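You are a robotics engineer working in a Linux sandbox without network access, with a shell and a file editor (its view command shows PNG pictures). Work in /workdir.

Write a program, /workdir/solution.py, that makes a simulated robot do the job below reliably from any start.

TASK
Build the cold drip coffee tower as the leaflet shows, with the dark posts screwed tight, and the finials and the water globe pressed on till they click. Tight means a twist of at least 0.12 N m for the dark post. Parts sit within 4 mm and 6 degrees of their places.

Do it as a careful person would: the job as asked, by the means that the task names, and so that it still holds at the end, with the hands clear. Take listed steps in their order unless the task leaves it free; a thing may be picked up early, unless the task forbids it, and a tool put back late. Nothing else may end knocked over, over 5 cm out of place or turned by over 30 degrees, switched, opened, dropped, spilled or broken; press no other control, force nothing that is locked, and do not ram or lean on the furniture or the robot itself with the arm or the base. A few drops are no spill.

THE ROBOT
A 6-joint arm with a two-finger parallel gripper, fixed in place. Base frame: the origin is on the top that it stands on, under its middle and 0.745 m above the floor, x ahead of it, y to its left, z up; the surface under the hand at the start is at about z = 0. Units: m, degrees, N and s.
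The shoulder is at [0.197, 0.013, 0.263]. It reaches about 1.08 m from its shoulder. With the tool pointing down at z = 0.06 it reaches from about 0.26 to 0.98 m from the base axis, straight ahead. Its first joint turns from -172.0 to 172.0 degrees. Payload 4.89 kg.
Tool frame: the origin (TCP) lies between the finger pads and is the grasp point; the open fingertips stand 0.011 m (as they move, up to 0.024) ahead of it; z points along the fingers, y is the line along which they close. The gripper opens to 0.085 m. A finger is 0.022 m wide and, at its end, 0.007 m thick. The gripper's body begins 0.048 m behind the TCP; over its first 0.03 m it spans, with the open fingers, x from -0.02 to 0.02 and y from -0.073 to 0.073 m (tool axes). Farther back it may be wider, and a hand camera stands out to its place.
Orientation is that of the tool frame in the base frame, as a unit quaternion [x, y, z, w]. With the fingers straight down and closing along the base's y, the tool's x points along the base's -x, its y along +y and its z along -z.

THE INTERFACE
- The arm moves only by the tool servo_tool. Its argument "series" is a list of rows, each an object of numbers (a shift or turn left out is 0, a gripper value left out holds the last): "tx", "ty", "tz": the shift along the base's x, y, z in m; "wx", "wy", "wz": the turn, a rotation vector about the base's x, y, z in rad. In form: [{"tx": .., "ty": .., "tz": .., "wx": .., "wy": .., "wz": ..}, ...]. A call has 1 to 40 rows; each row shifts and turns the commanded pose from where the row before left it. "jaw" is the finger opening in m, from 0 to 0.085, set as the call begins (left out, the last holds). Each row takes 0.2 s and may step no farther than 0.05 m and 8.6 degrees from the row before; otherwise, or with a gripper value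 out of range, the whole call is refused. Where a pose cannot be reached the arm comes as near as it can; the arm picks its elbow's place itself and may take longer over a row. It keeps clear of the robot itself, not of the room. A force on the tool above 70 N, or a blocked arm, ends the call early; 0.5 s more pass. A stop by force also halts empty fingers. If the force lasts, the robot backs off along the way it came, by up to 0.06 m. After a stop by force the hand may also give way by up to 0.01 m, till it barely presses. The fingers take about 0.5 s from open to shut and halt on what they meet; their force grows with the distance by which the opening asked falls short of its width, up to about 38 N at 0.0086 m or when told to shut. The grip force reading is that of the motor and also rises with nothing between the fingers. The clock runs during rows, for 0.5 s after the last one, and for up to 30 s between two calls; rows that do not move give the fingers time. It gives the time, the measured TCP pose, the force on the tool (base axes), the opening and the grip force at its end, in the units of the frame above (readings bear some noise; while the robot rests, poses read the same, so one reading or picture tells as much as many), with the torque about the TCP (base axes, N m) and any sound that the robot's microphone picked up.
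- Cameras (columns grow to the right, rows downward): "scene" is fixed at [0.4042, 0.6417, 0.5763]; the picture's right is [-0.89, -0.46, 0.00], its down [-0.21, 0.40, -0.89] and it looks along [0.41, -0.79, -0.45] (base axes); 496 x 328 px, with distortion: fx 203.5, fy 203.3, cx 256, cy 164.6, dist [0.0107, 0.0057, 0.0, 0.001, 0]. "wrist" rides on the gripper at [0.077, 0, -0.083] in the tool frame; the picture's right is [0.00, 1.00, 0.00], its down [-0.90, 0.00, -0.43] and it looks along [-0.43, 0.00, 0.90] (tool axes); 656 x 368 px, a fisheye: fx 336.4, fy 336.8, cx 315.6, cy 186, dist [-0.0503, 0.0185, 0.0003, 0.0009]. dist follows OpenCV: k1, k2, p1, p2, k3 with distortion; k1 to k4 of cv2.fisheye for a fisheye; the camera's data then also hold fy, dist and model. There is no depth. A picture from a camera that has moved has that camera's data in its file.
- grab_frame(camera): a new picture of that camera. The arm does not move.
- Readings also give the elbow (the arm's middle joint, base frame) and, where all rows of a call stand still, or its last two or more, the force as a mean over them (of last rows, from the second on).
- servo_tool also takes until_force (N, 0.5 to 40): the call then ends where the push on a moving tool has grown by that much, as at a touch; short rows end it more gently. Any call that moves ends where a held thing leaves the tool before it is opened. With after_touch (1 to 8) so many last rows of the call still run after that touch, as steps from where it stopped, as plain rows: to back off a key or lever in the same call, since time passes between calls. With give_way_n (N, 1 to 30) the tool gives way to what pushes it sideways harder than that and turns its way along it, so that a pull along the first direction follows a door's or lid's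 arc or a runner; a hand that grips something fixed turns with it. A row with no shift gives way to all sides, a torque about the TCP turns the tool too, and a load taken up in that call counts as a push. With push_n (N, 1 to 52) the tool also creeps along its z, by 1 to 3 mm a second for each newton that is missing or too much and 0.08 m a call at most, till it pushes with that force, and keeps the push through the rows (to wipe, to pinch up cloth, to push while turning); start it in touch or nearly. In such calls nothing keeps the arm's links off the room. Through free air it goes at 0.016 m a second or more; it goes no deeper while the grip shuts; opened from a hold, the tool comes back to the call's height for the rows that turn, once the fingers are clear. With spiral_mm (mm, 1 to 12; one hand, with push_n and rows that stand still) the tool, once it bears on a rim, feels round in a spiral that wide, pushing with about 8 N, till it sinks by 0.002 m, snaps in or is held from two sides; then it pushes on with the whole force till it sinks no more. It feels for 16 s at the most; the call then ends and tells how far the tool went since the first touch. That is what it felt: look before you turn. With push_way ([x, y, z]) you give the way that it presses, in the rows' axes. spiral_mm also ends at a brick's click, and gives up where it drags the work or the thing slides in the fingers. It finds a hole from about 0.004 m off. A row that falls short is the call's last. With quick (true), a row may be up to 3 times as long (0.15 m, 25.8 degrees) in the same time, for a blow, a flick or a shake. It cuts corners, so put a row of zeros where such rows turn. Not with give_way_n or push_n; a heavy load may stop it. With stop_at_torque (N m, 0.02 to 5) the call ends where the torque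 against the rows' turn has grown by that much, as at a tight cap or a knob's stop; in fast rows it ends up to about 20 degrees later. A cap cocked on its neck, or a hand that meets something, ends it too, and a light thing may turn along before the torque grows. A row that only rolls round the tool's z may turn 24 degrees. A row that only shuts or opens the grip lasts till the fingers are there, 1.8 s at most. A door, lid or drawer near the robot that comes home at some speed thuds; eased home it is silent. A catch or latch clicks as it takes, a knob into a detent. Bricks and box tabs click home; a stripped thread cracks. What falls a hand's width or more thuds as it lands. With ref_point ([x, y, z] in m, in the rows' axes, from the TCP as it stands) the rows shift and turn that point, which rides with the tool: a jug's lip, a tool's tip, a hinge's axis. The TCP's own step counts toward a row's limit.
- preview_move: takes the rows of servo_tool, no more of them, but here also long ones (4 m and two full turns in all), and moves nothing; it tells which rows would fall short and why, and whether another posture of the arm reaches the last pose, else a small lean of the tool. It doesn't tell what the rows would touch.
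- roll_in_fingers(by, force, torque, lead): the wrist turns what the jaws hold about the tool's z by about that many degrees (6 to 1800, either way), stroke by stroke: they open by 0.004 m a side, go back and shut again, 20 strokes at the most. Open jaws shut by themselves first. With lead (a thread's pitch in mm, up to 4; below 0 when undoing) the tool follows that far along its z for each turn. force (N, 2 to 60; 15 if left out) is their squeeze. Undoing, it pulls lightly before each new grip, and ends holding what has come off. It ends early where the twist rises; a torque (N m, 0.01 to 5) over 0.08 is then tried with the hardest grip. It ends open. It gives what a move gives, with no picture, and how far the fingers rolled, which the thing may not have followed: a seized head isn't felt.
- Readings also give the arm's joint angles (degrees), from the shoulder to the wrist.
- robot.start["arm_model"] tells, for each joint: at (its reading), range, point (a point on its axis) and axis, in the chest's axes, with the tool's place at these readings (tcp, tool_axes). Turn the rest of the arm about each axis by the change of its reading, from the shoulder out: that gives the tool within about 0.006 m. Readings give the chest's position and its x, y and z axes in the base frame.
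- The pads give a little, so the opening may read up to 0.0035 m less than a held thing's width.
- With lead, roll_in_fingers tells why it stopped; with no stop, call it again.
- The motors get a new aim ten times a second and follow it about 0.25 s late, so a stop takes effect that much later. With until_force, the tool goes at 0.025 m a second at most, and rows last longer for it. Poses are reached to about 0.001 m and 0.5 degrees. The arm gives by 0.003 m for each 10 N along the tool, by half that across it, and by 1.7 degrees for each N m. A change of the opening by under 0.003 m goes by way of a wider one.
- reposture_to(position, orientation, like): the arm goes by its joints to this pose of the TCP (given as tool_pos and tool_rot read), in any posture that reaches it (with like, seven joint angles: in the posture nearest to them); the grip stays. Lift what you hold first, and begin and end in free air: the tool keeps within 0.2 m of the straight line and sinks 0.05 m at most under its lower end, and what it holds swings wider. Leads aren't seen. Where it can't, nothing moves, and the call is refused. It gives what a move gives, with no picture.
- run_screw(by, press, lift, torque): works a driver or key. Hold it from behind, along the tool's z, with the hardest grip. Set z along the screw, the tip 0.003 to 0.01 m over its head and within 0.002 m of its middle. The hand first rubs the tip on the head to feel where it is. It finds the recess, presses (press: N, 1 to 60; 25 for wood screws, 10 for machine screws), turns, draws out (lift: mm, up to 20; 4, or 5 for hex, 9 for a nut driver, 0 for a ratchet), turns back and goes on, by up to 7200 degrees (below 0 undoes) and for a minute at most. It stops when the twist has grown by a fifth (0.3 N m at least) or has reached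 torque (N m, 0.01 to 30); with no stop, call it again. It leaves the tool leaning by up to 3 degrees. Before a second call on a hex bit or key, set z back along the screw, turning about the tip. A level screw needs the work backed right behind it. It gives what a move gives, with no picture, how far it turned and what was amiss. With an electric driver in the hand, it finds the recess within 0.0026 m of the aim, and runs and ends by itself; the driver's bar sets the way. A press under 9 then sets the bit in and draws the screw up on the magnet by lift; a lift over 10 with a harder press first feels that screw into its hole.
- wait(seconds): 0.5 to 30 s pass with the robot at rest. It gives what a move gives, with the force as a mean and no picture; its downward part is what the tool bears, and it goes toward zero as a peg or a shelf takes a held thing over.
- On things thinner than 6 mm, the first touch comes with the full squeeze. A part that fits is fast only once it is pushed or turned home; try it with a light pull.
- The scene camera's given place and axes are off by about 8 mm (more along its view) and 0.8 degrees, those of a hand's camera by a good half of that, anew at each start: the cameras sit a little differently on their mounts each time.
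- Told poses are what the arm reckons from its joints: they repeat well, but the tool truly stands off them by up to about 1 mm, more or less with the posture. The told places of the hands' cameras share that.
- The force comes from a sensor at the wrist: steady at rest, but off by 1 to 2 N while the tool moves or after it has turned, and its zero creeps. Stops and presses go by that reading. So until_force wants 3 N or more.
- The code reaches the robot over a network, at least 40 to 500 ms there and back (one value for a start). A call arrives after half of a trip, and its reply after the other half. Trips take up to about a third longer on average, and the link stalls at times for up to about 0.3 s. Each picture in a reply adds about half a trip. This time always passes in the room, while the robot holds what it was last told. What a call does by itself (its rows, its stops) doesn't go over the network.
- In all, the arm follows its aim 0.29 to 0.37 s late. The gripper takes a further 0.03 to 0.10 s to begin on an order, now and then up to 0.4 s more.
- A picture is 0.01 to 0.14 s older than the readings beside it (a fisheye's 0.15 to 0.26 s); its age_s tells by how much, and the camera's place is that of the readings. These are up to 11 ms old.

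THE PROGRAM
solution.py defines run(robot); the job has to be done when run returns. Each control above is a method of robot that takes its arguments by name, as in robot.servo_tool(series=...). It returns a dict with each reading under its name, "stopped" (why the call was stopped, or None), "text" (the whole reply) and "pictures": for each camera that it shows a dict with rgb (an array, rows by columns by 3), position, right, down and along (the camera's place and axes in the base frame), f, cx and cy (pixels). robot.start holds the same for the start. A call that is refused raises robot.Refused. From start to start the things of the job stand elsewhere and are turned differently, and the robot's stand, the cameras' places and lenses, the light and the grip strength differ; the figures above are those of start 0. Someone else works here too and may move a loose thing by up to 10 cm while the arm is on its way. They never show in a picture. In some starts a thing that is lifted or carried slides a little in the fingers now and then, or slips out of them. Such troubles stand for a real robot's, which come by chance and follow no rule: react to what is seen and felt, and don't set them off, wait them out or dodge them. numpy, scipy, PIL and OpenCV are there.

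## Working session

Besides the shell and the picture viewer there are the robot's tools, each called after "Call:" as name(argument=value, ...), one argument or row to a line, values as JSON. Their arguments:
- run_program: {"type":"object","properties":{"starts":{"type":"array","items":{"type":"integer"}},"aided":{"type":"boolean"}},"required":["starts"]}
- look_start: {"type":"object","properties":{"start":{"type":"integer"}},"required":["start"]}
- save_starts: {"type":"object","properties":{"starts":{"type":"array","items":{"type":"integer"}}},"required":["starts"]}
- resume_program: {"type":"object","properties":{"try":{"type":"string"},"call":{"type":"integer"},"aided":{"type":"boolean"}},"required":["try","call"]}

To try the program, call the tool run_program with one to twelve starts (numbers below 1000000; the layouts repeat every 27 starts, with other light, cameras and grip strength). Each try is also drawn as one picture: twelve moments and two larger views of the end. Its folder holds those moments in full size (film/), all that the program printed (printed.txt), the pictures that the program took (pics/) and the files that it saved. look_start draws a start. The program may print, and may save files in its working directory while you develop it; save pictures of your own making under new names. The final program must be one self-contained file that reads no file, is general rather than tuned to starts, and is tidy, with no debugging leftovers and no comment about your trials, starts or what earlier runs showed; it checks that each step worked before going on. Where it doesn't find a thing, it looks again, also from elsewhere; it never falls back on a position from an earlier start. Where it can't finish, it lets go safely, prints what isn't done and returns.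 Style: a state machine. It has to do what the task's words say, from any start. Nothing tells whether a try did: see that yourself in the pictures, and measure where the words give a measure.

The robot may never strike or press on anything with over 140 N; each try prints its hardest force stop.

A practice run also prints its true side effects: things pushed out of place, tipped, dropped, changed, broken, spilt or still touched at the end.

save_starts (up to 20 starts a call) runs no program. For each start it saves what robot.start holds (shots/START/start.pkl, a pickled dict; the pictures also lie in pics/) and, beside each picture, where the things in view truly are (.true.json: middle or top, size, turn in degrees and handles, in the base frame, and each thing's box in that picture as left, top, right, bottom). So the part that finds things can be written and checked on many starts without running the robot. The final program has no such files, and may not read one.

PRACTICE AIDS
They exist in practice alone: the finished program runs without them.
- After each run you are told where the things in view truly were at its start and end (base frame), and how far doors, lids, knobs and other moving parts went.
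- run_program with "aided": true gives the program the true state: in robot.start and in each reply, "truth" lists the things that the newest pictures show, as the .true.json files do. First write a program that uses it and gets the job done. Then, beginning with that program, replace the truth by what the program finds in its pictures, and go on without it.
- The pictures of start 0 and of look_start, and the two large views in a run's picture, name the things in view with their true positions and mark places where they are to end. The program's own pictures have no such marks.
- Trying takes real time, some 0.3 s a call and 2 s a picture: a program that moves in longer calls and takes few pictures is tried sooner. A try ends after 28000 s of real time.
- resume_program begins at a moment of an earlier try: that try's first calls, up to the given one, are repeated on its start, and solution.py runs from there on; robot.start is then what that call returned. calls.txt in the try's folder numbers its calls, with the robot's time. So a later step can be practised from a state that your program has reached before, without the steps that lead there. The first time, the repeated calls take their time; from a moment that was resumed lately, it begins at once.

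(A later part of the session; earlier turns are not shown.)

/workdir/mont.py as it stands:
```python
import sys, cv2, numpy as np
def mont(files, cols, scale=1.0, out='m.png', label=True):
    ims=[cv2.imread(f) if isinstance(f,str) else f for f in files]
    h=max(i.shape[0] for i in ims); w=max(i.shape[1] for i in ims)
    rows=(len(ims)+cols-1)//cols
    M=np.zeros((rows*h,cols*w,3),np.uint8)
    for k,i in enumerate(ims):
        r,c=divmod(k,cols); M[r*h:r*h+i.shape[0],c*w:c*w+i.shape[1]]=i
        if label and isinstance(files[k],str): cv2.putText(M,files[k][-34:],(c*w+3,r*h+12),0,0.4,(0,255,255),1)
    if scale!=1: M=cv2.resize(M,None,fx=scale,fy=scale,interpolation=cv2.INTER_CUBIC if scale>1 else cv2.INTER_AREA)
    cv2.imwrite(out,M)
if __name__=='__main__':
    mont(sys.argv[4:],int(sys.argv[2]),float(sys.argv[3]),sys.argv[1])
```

View /workdir/pics/lay.png

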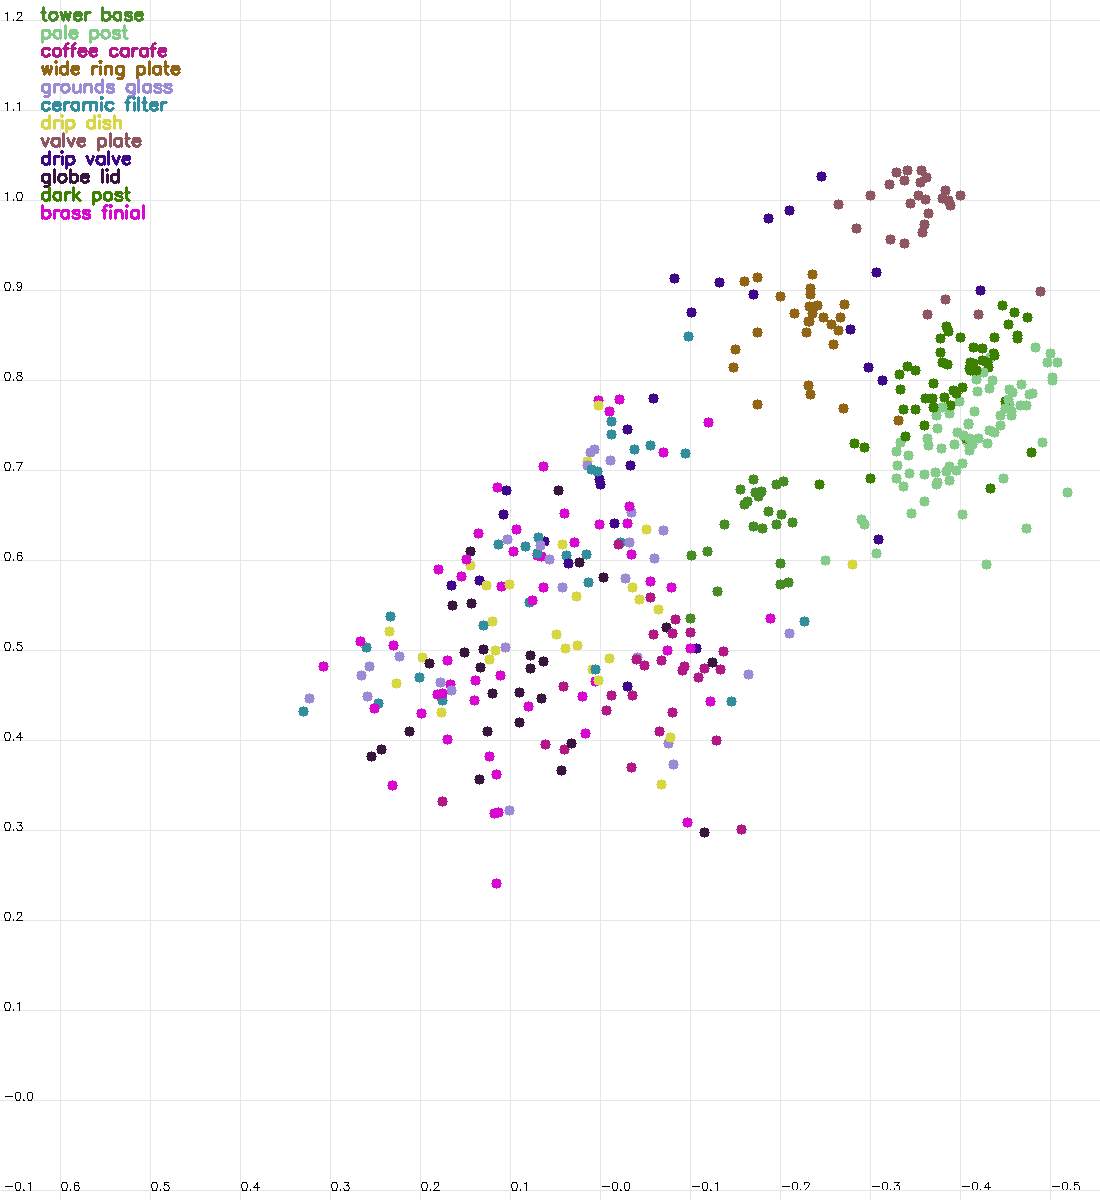

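```bash
cd /workdir; cat > lib0.py <<'E'
import numpy as np, cv2, time, pickle
from scipy.spatial.transform import Rotation as Rot
CAM_P=np.array([0.077,0,-0.083])
CAM_R=np.array([[0,1,0],[-0.902,0,-0.4317],[-0.4317,0,0.902]]).T  # columns right, down, along in tool
def unit(v): v=np.array(v,float); return v/np.linalg.norm(v)
def down(yaw):
    return Rot.from_euler('z',yaw,degrees=True).as_matrix()@np.diag([-1.,1,-1])
class Arm:
    def __init__(s,robot):
        s.r=robot; s.last=robot.start; s.n=0
        s.p=np.array(s.last['tool_pos']); s.R=Rot.from_quat(s.last['tool_rot']).as_matrix()
    def upd(s,rep):
        s.last=rep; s.p=np.array(rep['tool_pos']); s.R=Rot.from_quat(rep['tool_rot']).as_matrix(); return rep
    def rows(s,p0,R0,p,R,step=0.045,ang=8):
        d=np.array(p)-p0; w=Rot.from_matrix(R@R0.T).as_rotvec()
        n=max(1,int(np.ceil(max(np.linalg.norm(d)/step,np.degrees(np.linalg.norm(w))/ang))))
        return [dict(zip(['tx','ty','tz','wx','wy','wz'],map(float,np.r_[d,w]/n))) for _ in range(n)]
    def go(s,p,R=None,step=0.045,**k):
        R=s.R if R is None else R
        rows=s.rows(s.p,s.R,p,R,step)
        for i in range(0,len(rows),40):
            t=time.time(); rep=s.upd(s.r.servo_tool(series=rows[i:i+40],**k))
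            if rep['stopped']: print('STOP',rep['stopped']); break
        print('go',np.round(p,4),'->',rep['tool_pos'],rep['joint angles'],rep['force'],rep['width'],'t',rep['time'],list(rep.get('pictures',{})),round(time.time()-t,2))
        return rep
    def cam_pose(s,c,target,dn):
        a=unit(np.array(target)-c); r=unit(np.cross(dn,a)); d=np.cross(a,r)
        R=np.c_[r,d,a]@CAM_R.T
        return np.array(c)-R@CAM_P,R
    def shot(s,name=None,cam='wrist'):
        t=time.time(); rep=s.r.grab_frame(camera=cam); s.n+=1
        pic=rep['pictures'][cam]
        pickle.dump(dict(pic=pic,truth=rep.get('truth'),p=s.p,R=s.R),open(f'{name or "s%02d"%s.n}.pkl','wb'))
        print('shot',round(time.time()-t,2))
        return pic
E
cat > mk.sh <<'E'
#!/bin/bash
cat lib0.py $1 > solution.py
E
chmod +x mk.sh
cat > e1.py <<'E'
def run(robot):
    a=Arm(robot)
    print(robot.start['truth'] if 'truth' in robot.start else None)
    rep=a.go(a.p+[0,0,0.12]); print(rep['text'])
    a.go([0.6,-0.1,0.4],down(0)); a.shot()
    a.go([0.6,-0.1,0.4],down(-60))
    a.go([0.55,-0.2,0.35],down(-135)); a.shot()
    L=np.array([0.47,-0.30,0.12]); n=unit([0.65,0.65,0.6]); u=unit([-1,1,0])
    for off in [0,]:
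        p,R=a.cam_pose(L+0.3*n,L,[0,0,1]); a.go(p,R); a.shot()
    a.shot(cam='scene')
E
./mk.sh e1.py
```

```text
(no output)
```

Call:
run_program(
  starts=[0],
  aided=true,
)

```text
start 0: the program ran to its end; ended at 11 s after 9 calls; force stops 0; side effects: none; picture: runs/004_start0/film.png
truly, at the start (base frame, m): tower base middle [0.637, -0.17, 0.018], turned 131.0 degrees; pale post middle [0.784, -0.477, 0.082], turned 132.0 degrees; pale post middle [0.744, -0.433, 0.082], turned 132.0 degrees; pale post middle [0.704, -0.388, 0.082], turned 132.0 degrees; coffee carafe middle [0.469, -0.109, 0.041], turned 132.0 degrees; wide ring plate middle [0.853, -0.229, 0.005], turned -147.0 degrees; grounds glass middle [0.482, 0.256, 0.035], turned 124.0 degrees; ceramic filter middle [0.606, 0.015, 0.025], turned -88.0 degrees; drip dish middle [0.505, 0.025, 0.009], turned 139.0 degrees; valve plate middle [1.033, -0.357, 0.005], turned 57.0 degrees; drip valve middle [0.9, -0.423, 0.026], turned -46.0 degrees; globe lid middle [0.481, 0.133, 0.016], turned 115.0 degrees; dark post middle [0.829, -0.437, 0.079], turned 132.0 degrees; brass finial middle [0.61, 0.096, 0.013], turned 144.0 degrees; dark post middle [0.788, -0.393, 0.079], turned 132.0 degrees; brass finial middle [0.704, 0.063, 0.013], turned -138.0 degrees
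truly, at the end (base frame, m): tower base middle [0.637, -0.17, 0.018], turned 131.0 degrees; pale post middle [0.784, -0.477, 0.082], turned 132.0 degrees; pale post middle [0.744, -0.433, 0.082], turned 132.0 degrees; pale post middle [0.704, -0.388, 0.082], turned 132.0 degrees; coffee carafe middle [0.469, -0.109, 0.041], turned 132.0 degrees; wide ring plate middle [0.853, -0.229, 0.005], turned -147.0 degrees; grounds glass middle [0.482, 0.256, 0.035], turned 124.0 degrees; ceramic filter middle [0.606, 0.015, 0.025], turned -88.0 degrees; drip dish middle [0.505, 0.025, 0.009], turned 139.0 degrees; valve plate middle [1.033, -0.357, 0.005], turned 57.0 degrees; drip valve middle [0.9, -0.423, 0.026], turned -46.0 degrees; globe lid middle [0.481, 0.133, 0.016], turned 115.0 degrees; dark post middle [0.829, -0.437, 0.079], turned 132.0 degrees; brass finial middle [0.61, 0.096, 0.013], turned 144.0 degrees; dark post middle [0.788, -0.393, 0.079], turned 132.0 degrees; brass finial middle [0.704, 0.063, 0.013], turned -138.0 degrees
.035], 'size': [0.052, 0.052, 0.07], 'yaw': 124.0, 'tilt': 0, 'foot_top_z': [0.0, 0.07]}, {'name': 'ceramic filter', 'centre': [0.606, 0.015, 0.025], 'size': [0.044, 0.044, 0.049], 'yaw': -88.0, 'tilt': 0, 'foot_top_z': [0.0, 0.049]}, {'name': 'drip dish', 'centre': [0.505, 0.025, 0.009], 'size': [0.054, 0.054, 0.017], 'yaw': 139.0, 'tilt': 0, 'foot_top_z': [0.0, 0.017]}, {'name': 'valve plate', 'centre': [1.033, -0.357, 0.005], 'size': [0.136, 0.122, 0.01], 'yaw': 57.0, 'tilt': 0, 'foot_top_z': [0.0, 0.01]}, {'name': 'drip valve', 'centre': [0.9, -0.423, 0.026], 'size': [0.028, 0.028, 0.052], 'yaw': -46.0, 'tilt': 0, 'foot_top_z': [0.0, 0.052]}, {'name': 'globe lid', 'centre': [0.481, 0.133, 0.016], 'size': [0.056, 0.056, 0.031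], 'yaw': 115.0, 'tilt': 0, 'foot_top_z': [0.0, 0.031]}, {'name': 'dark post', 'centre': [0.829, -0.437, 0.079], 'size': [0.023, 0.023, 0.118], 'yaw': 132.0, 'tilt': 0, 'foot_top_z': [0.02, 0.138]}, {'name': 'brass finial', 'centre': [0.61, 0.096, 0.013], 'size': [0.018, 0.018, 0.025], 'yaw': 144.0, 'tilt': 0, 'foot_top_z': [0.0, 0.025]}, {'name': 'dark post', 'centre': [0.788, -0.393, 0.079], 'size': [0.023, 0.023, 0.118], 'yaw': 132.0, 'tilt': 0, 'foot_top_z': [0.02, 0.138]}, {'name': 'brass finial', 'centre': [0.704, 0.063, 0.013], 'size': [0.018, 0.018, 0.025], 'yaw': -138.0, 'tilt': 0, 'foot_top_z': [0.0, 0.025]}]
go [ 0.2292 -0.3684  0.3918] -> [0.2295, -0.3686, 0.3927] [-84.6, -14.7, 0.0, 110.5, 96.0, 90.0, -84.6] [-0.5, 0.6, 0.5] 0.0851 t 1.2 [] 0.76
time: 1.2
tool_pos: [0.2295, -0.3686, 0.3927]
tool_rot: [0.0, 1.0, -0.002, 0.0]
force: [-0.5, 0.6, 0.5]
wrist_torque: [-0.08, -0.08, -0.03]
width: 0.0851
finger_force: 0.0
joint angles: [-84.6, -14.7, 0.0, 110.5, 96.0, 90.0, -84.6]
elbow: [0.057, 0.1078, 0.674]
joints allow a turn about the tool's z of: [260.0, -90.0]
chest position: [-0.0001, 0.0001, 0.263]
chest axes: [[1.0, 0.0, 0.0], [0.0, 1.0, 0.0], [0.0, 0.0, 1.0]]
go [ 0.6 -0.1  0.4] -> [0.5998, -0.0999, 0.3995] [-24.6, 5.8, 0.0, 90.7, 96.5, 90.1, -24.6] [-0.7, 0.1, 0.6] 0.0851 t 4.2 [] 1.67
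shot 4.25
go [ 0.6 -0.1  0.4] -> [0.5999, -0.1, 0.4] [-24.7, 5.6, 0.0, 90.9, 96.8, 89.8, 35.3] [-0.9, 3.2, 0.6] 0.0851 t 6.6 [] 1.24
go [ 0.55 -0.2   0.35] -> [0.5498, -0.2003, 0.3506] [-36.8, 4.3, 0.0, 99.6, 103.9, 90.1, 98.2] [-2.2, 6.4, 0.3] 0.0851 t 9.2 [] 2.39
shot 2.15
go [ 0.5706 -0.1994  0.253 ] -> [0.5711, -0.1989, 0.253] [-23.1, 20.5, 0.0, 96.7, 104.5, 118.8, 115.2] [-1.2, 6.2, 0.7] 0.0851 t 10.8 [] 0.84
shot 2.05
shot 0.88
```

```bash
cd /workdir; ls -R runs/004_start0; cat runs/004_start0/calls.txt; python3 mont.py pics/m1.png 2 1.5 runs/004_start0/pics/*wrist.png
```

```text
runs/004_start0:
calls.txt
film
film.png
pics
printed.txt
s01.pkl
s02.pkl
s03.pkl
s04.pkl
solution.py

runs/004_start0/film:
00_0s.png
01_0s.png
02_7s.png
03_7s.png
04_7s.png
05_7s.png
06_11s.png
07_11s.png
08_11s.png
09_11s.png
10_11s.png
11_11s.png

runs/004_start0/pics:
000_scene.json
000_scene.png
000_wrist.json
000_wrist.png
003_wrist.json
003_wrist.png
007_wrist.json
007_wrist.png
009_wrist.json
009_wrist.png
010_scene.json
010_scene.png
1 1.2 s servo_tool
2 4.2 s servo_tool
3 4.3 s grab_frame
4 6.6 s servo_tool
5 9.2 s servo_tool
6 9.3 s grab_frame
7 10.8 s servo_tool
8 10.9 s grab_frame
9 11.0 s grab_frame
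```

View /workdir/pics/m1.png

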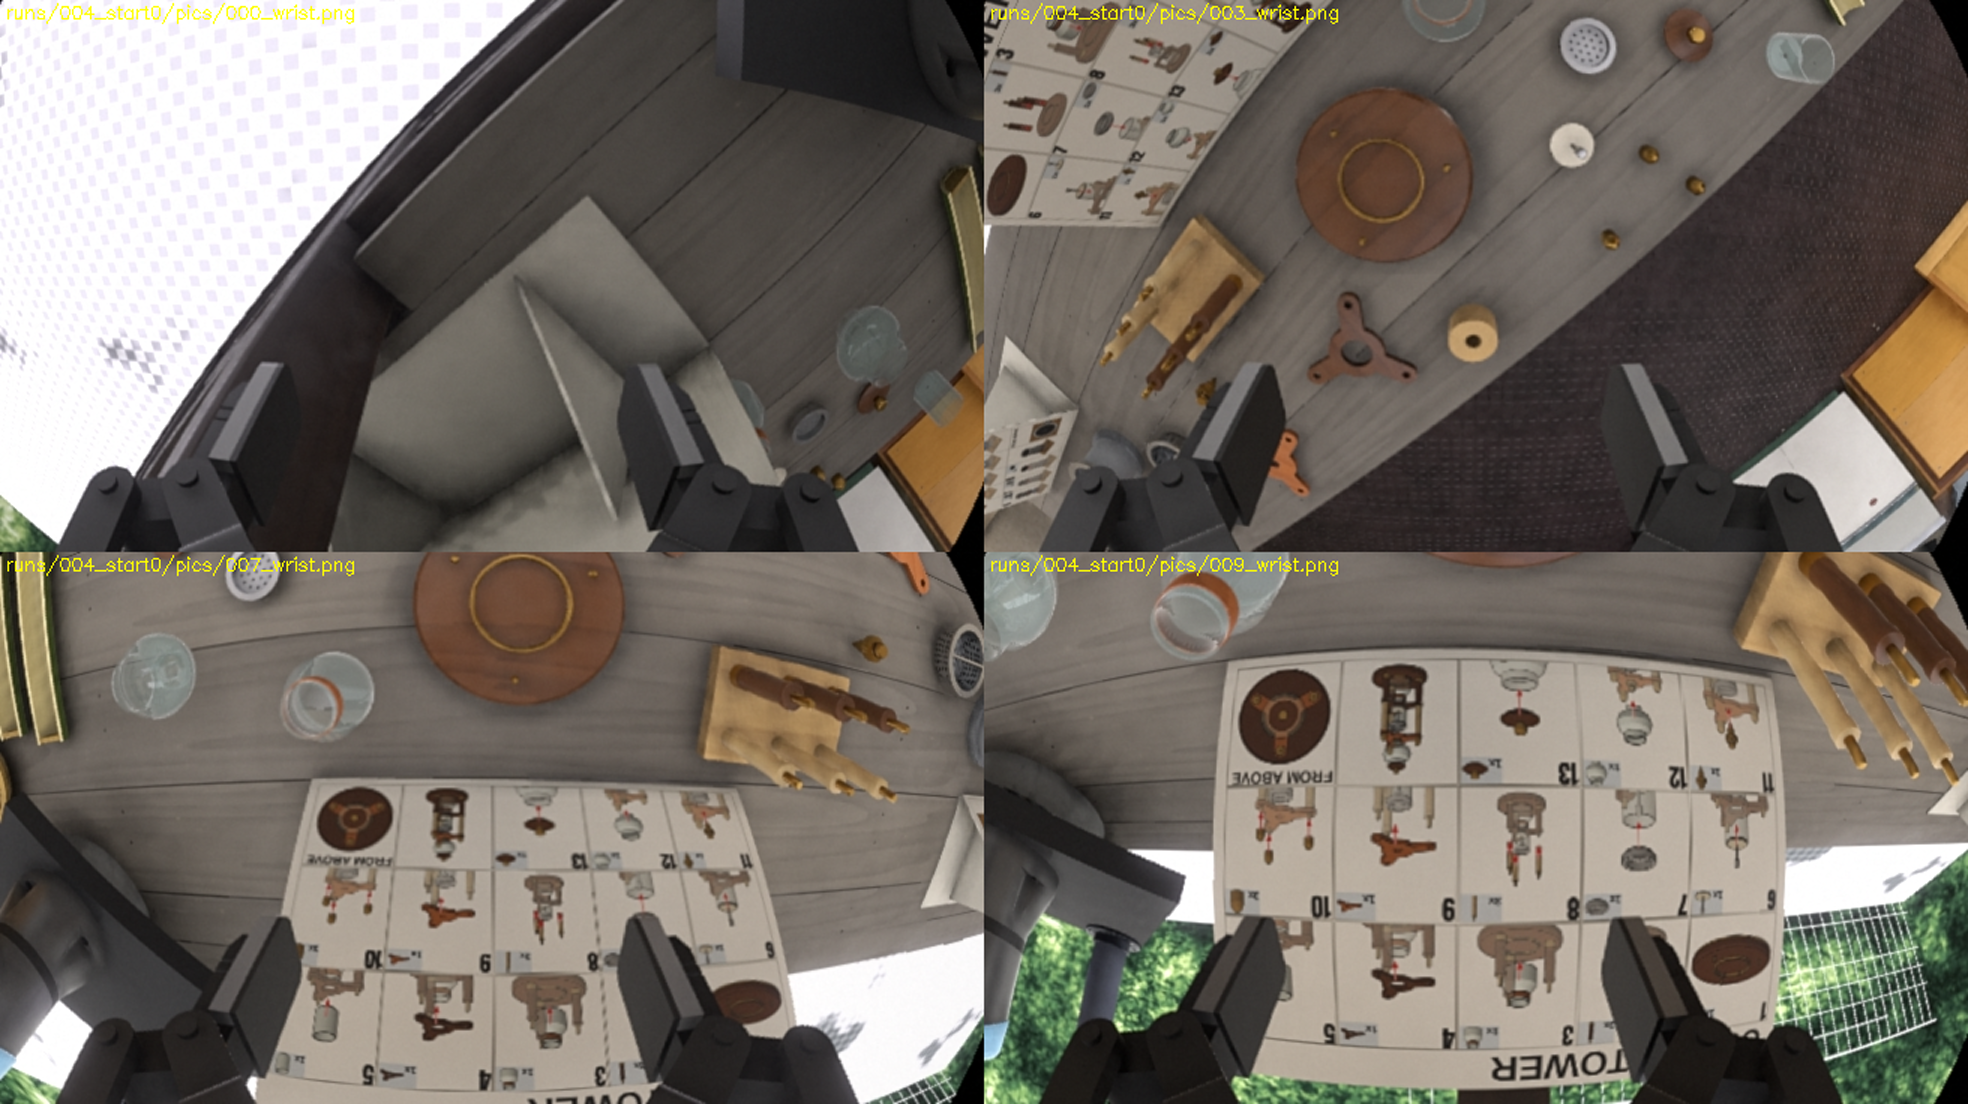

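View /workdir/runs/004_start0/film.png

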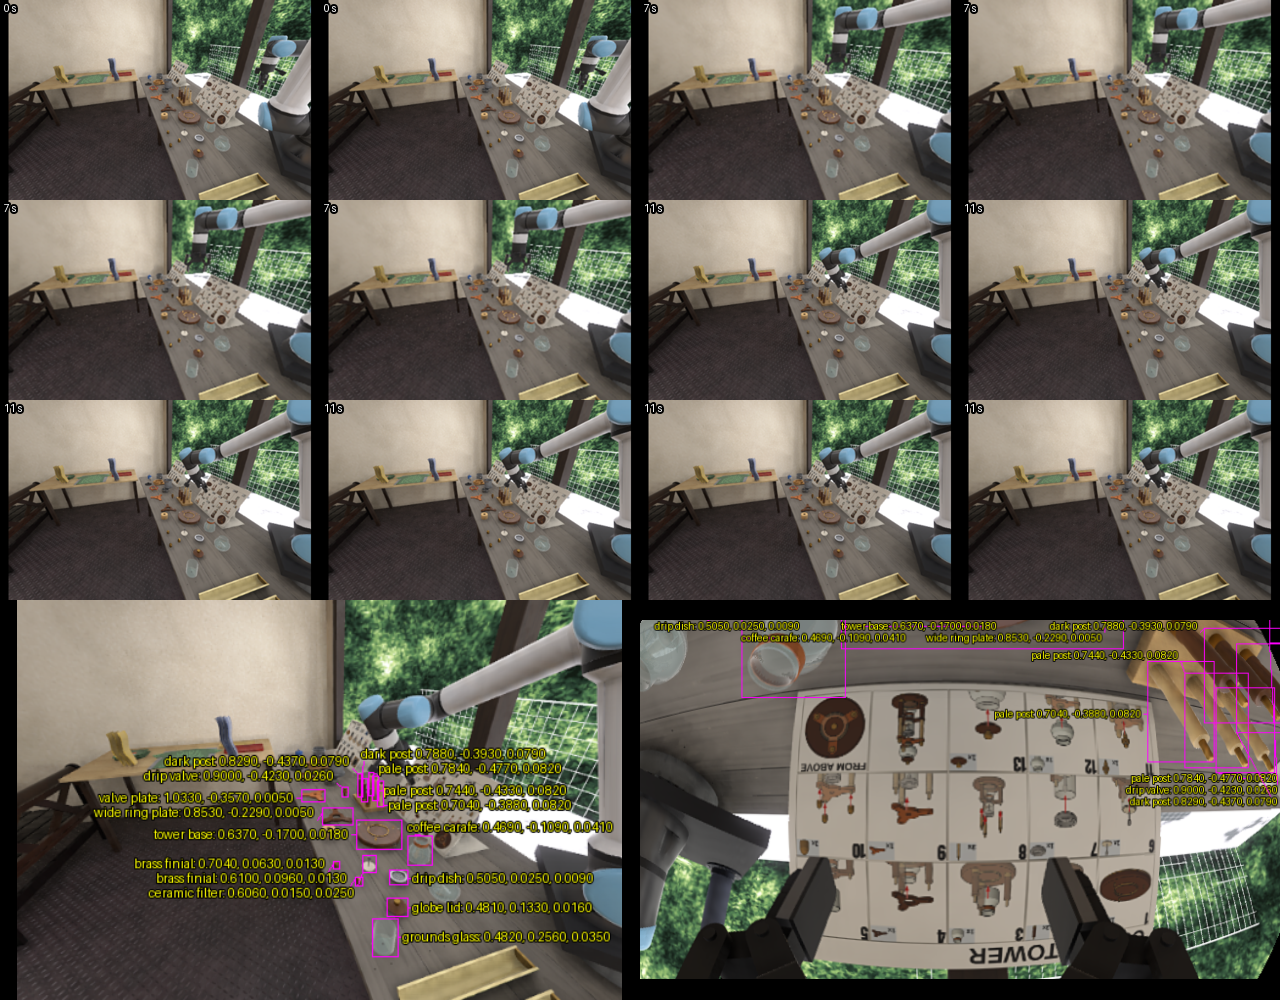

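```bash
cd /workdir; cat > cam.py <<'E'
import numpy as np, cv2, json, pickle
class Cam:
    def __init__(s,pic):
        s.pos=np.array(pic['position'],float); R=np.array([pic['right'],pic['down'],pic['along']],float).T
        U,_,Vt=np.linalg.svd(R); s.R=U@Vt
        s.f=np.array([pic['f'],pic['fy']]); s.c=np.array([pic['cx'],pic['cy']]); s.k=np.array(pic['dist']); s.fish=pic['model']=='fisheye'
        s.rgb=pic.get('rgb')
    def proj(s,P):
        q=(np.asarray(P,float)-s.pos)@s.R
        if s.fish:
            r=np.hypot(q[...,0],q[...,1])+1e-12; t=np.arctan2(r,q[...,2]); t2=t*t
            d=t*(1+t2*(s.k[0]+t2*(s.k[1]+t2*(s.k[2]+t2*s.k[3]))))
            return q[...,:2]*(d/r)[...,None]*s.f+s.c
        x=q[...,0]/q[...,2]; y=q[...,1]/q[...,2]; r2=x*x+y*y; k1,k2,p1,p2,k3=s.k
        g=1+r2*(k1+r2*(k2+r2*k3))
        return np.stack([x*g+2*p1*x*y+p2*(r2+2*x*x),y*g+p1*(r2+2*y*y)+2*p2*x*y],-1)*s.f+s.c
    def ray(s,uv):
        m=(np.asarray(uv,float)-s.c)/s.f
        if s.fish:
            d=np.hypot(m[...,0],m[...,1])+1e-12; t=d.copy()
            for _ in range(8):
                t2=t*t; t=d/(1+t2*(s.k[0]+t2*(s.k[1]+t2*(s.k[2]+t2*s.k[3]))))
            v=np.concatenate([m*(np.sin(t)/d)[...,None],np.cos(t)[...,None]],-1)
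        else:
            u=m.copy()
            for _ in range(8):
                r2=(u**2).sum(-1); u=m/(1+r2*(s.k[0]+r2*s.k[1]))[...,None]
            v=np.concatenate([u,np.ones_like(u[...,:1])],-1); v/=np.linalg.norm(v,axis=-1,keepdims=True)
        return v@s.R.T
    def on(s,uv,z):
        v=s.ray(uv); return s.pos+v*((z-s.pos[2])/v[...,2])[...,None]
def load(f):
    f=f.replace('.png','')
    d=json.load(open(f+'.json')); d['rgb']=cv2.imread(f+'.png')[...,::-1].copy(); return Cam(d)
def tri(obs):
    A=np.zeros((3,3)); b=np.zeros(3)
    for c,uv in obs:
        v=c.ray(np.array(uv,float)); M=np.eye(3)-np.outer(v,v); A+=M; b+=M@c.pos
    return np.linalg.solve(A,b)
def warp(c,o,u,v,w,h,res):
    x,y=np.meshgrid(np.arange(w)*res,np.arange(h)*res)
    P=np.array(o)+x[...,None]*np.array(u)+y[...,None]*np.array(v)
    m=c.proj(P).astype(np.float32)
    return cv2.remap(c.rgb,m[...,0],m[...,1],cv2.INTER_CUBIC)
E
python3 -c "
from cam import *
a=load('runs/004_start0/pics/007_wrist');b=load('runs/004_start0/pics/009_wrist')
f=lambda x,y:((x%984)/1.5,(y-552)/1.5)
for p,q in [((310,780),(1227,660)),((738,790),(1772,677)),((492,975),(1459,922)),((492,871),(1459,787)),((435,1025),(1400,982))]:
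    print(tri([(a,f(*p)),(b,f(*q))]))
"
```

```text
[ 0.38662922 -0.14535121  0.0014438 ]
[ 0.68296363 -0.45914986 -0.0103375 ]
[ 0.43851479 -0.33149508  0.15763294]
[ 0.47209345 -0.29898514  0.08627216]
[ 0.39908237 -0.3156014   0.193212  ]
```

```bash
cd /workdir; cat > e1.py <<'E'
def run(robot):
    a=Arm(robot)
    rep=a.go(a.p+[0,0,0.12])
    a.go([0.6,-0.1,0.4],down(0))
    a.go([0.55,-0.2,0.35],down(-135))
    o=np.array([0.3866,-0.1454,0.0]); u=unit([0.296,-0.314,0]); up=unit([-0.0336,-0.0325,0.0714]); up=unit(up-u*(up@u)); n=np.cross(up,u); n*=np.sign(n[2])
    print(u,up,n)
    for v in [0.20,0.12,0.05]:
      for w in ([0.09,0.22,0.35] if v!=0.12 else [0.35,0.22,0.09]):
        L=o+u*w+up*(v+0.02)
        nn=unit(n+up*(0.0 if v>0.1 else 0.3))
        c=L+0.155*nn
        if w>0.3 : c=L+0.155*unit(nn-0.35*u)
        p,R=a.cam_pose(c,L,[0,0,1]); a.go(p,R,jaw=0.085); a.shot()
E
./mk.sh e1.py; python3 -c "
from lib0 import *
class R: start=dict(tool_pos=[0,0,0],tool_rot=[0,1,0,0])
a=Arm(R)
o=np.array([0.3866,-0.1454,0.0]); u=unit([0.296,-0.314,0]); up=unit([-0.0336,-0.0325,0.0714]); up=unit(up-u*(up@u)); n=np.cross(up,u); n*=np.sign(n[2])
for v in [0.20,0.12,0.05]:
      for w in ([0.09,0.22,0.35] if v!=0.12 else [0.35,0.22,0.09]):
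        L=o+u*w+up*(v+0.02)
        nn=unit(n+up*(0.0 if v>0.1 else 0.3))
        c=L+0.155*nn
        if w>0.3 : c=L+0.155*unit(nn-0.35*u)
        p,R=a.cam_pose(c,L,[0,0,1]); print(c.round(3),p.round(3),((p-o)@n).round(3),R[:,2].round(2))
"
```

```text
[ 0.455 -0.205  0.269] [ 0.376 -0.279  0.238] 0.047 [-0.38 -0.36 -0.86]
[ 0.544 -0.299  0.269] [ 0.465 -0.374  0.238] 0.047 [-0.38 -0.36 -0.86]
[ 0.593 -0.362  0.264] [ 0.548 -0.462  0.237] 0.047 [-0.22 -0.5  -0.84]
[ 0.625 -0.331  0.197] [ 0.58  -0.432  0.17 ] 0.047 [-0.22 -0.5  -0.84]
[ 0.576 -0.269  0.202] [ 0.497 -0.344  0.171] 0.047 [-0.38 -0.36 -0.86]
[ 0.487 -0.175  0.202] [ 0.408 -0.249  0.171] 0.047 [-0.38 -0.36 -0.86]
[ 0.493 -0.169  0.177] [ 0.424 -0.234  0.116] 0.035 [-0.18 -0.17 -0.97]
[ 0.582 -0.263  0.177] [ 0.513 -0.329  0.116] 0.035 [-0.18 -0.17 -0.97]
[ 0.632 -0.324  0.17 ] [ 0.601 -0.419  0.116] 0.037 [-0.1  -0.3  -0.95]
```

```bash
cd /workdir; sed -i 's/\[0.09,0.22,0.35\] if v!=0.12 else \[0.35,0.22,0.09\]/[0.09,0.22,0.33] if v==0.2 else [0.33,0.22,0.09] if v==0.12 else [0.08,0.19,0.29]/' e1.py; ./mk.sh e1.py
```

```text
(no output)
```

Call:
run_program(
  starts=[0],
)

```text
start 0: the program ran to its end; ended at 21 s after 21 calls; force stops 0; side effects: none; picture: runs/005_start0/film.png
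truly, at the start (base frame, m): tower base middle [0.637, -0.17, 0.018], turned 131.0 degrees; pale post middle [0.784, -0.477, 0.082], turned 132.0 degrees; pale post middle [0.744, -0.433, 0.082], turned 132.0 degrees; pale post middle [0.704, -0.388, 0.082], turned 132.0 degrees; coffee carafe middle [0.469, -0.109, 0.041], turned 132.0 degrees; wide ring plate middle [0.853, -0.229, 0.005], turned -147.0 degrees; grounds glass middle [0.482, 0.256, 0.035], turned 124.0 degrees; ceramic filter middle [0.606, 0.015, 0.025], turned -88.0 degrees; drip dish middle [0.505, 0.025, 0.009], turned 139.0 degrees; valve plate middle [1.033, -0.357, 0.005], turned 57.0 degrees; drip valve middle [0.9, -0.423, 0.026], turned -46.0 degrees; globe lid middle [0.481, 0.133, 0.016], turned 115.0 degrees; dark post middle [0.829, -0.437, 0.079], turned 132.0 degrees; brass finial middle [0.61, 0.096, 0.013], turned 144.0 degrees; dark post middle [0.788, -0.393, 0.079], turned 132.0 degrees; brass finial middle [0.704, 0.063, 0.013], turned -138.0 degrees
truly, at the end (base frame, m): tower base middle [0.637, -0.17, 0.018], turned 131.0 degrees; pale post middle [0.784, -0.477, 0.082], turned 132.0 degrees; pale post middle [0.744, -0.433, 0.082], turned 132.0 degrees; pale post middle [0.704, -0.388, 0.082], turned 132.0 degrees; coffee carafe middle [0.469, -0.109, 0.041], turned 132.0 degrees; wide ring plate middle [0.853, -0.229, 0.005], turned -147.0 degrees; grounds glass middle [0.482, 0.256, 0.035], turned 124.0 degrees; ceramic filter middle [0.606, 0.015, 0.025], turned -88.0 degrees; drip dish middle [0.505, 0.025, 0.009], turned 139.0 degrees; valve plate middle [1.033, -0.357, 0.005], turned 57.0 degrees; drip valve middle [0.9, -0.423, 0.026], turned -46.0 degrees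; globe lid middle [0.481, 0.133, 0.016], turned 115.0 degrees; dark post middle [0.829, -0.437, 0.079], turned 132.0 degrees; brass finial middle [0.61, 0.096, 0.013], turned 144.0 degrees; dark post middle [0.788, -0.393, 0.079], turned 132.0 degrees; brass finial middle [0.704, 0.063, 0.013], turned -138.0 degrees
go [ 0.2292 -0.3684  0.3918] -> [0.2295, -0.3686, 0.3926] [-84.6, -14.7, 0.0, 110.5, 96.0, 90.0, -84.6] [-0.5, 0.6, 0.1] 0.0851 t 1.2 [] 0.75
go [ 0.6 -0.1  0.4] -> [0.6, -0.1001, 0.3998] [-24.6, 5.8, 0.0, 90.6, 96.4, 90.1, -24.6] [-0.7, 0.3, -0.1] 0.0851 t 4.2 [] 1.43
go [ 0.55 -0.2   0.35] -> [0.5502, -0.2007, 0.35] [-36.9, 4.3, 0.0, 99.7, 104.1, 90.0, 97.9] [-2.0, 6.3, 0.2] 0.0851 t 8.3 [] 1.83
[ 0.68594276 -0.7276555   0.        ] [-0.39855388 -0.37570685  0.83665953] [0.60879991 0.57390055 0.54772332]
go [ 0.3758 -0.2793  0.2379] -> [0.3759, -0.2789, 0.2387] [-42.6, 2.4, 0.0, 125.0, 125.2, 121.1, 94.7] [-1.0, 7.0, -0.4] 0.0851 t 9.9 [] 1.86
shot 2.06
go [ 0.465  -0.3739  0.2379] -> [0.4651, -0.3742, 0.2374] [-43.6, 18.3, 0.0, 105.6, 121.9, 121.3, 93.8] [-2.1, 7.0, 0.0] 0.0851 t 11.3 [] 0.7
shot 1.55
go [ 0.5345 -0.4474  0.2371] -> [0.5347, -0.4473, 0.2377] [-44.1, 26.4, 0.0, 98.5, 137.1, 120.9, 66.2] [-0.8, 7.6, 1.2] 0.0851 t 12.6 [] 0.79
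shot 2.02
go [ 0.5664 -0.4173  0.1702] -> [0.5662, -0.4166, 0.1694] [-39.9, 33.1, 0.0, 99.7, 143.4, 122.0, 71.1] [-1.3, 6.4, -0.3] 0.0851 t 13.8 [] 0.74
shot 1.75
go [ 0.4969 -0.3438  0.1709] -> [0.4968, -0.3439, 0.1711] [-39.2, 25.0, 0.0, 107.1, 128.0, 120.9, 98.4] [-1.5, 7.0, 0.4] 0.0851 t 15.1 [] 0.69
shot 1.5
go [ 0.4077 -0.2492  0.1709] -> [0.4081, -0.2495, 0.1713] [-37.0, 11.7, 0.0, 126.3, 132.5, 120.7, 101.4] [-1.7, 7.5, 0.1] 0.0851 t 16.5 [] 0.69
shot 1.43
go [ 0.4168 -0.2268  0.1161] -> [0.4166, -0.2266, 0.1157] [-42.5, 13.7, 0.0, 131.7, 143.7, 104.5, 94.6] [-2.2, 6.1, 0.6] 0.0851 t 17.8 [] 0.69
shot 1.64
go [ 0.4923 -0.3069  0.1161] -> [0.4927, -0.3073, 0.1158] [-43.3, 24.4, 0.0, 115.2, 138.5, 104.5, 93.4] [-1.7, 6.9, -0.3] 0.0851 t 19.2 [] 0.69
shot 1.78
go [ 0.5609 -0.3796  0.1161] -> [0.5605, -0.3798, 0.1154] [-43.9, 34.0, 0.0, 98.3, 131.5, 104.5, 92.8] [-1.9, 5.9, 0.4] 0.0851 t 20.5 [] 0.7
shot 1.56
```

```bash
cd /workdir; python3 -c "
from cam import *
from mont import mont
import glob
fs=sorted(glob.glob('runs/005_start0/pics/*wrist.png'))[1:]
ims=[cv2.resize(cv2.imread(f)[::-1,::-1][60:,90:590],None,fx=2,fy=2,interpolation=cv2.INTER_CUBIC) for f in fs]
mont([ims[i] for i in [2,1,0,3]],2,1,'pics/m1.png')
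mont([ims[i] for i in [4,5,8,7,6]],2,1,'pics/m2.png')
"
```

```text
(no output)
```

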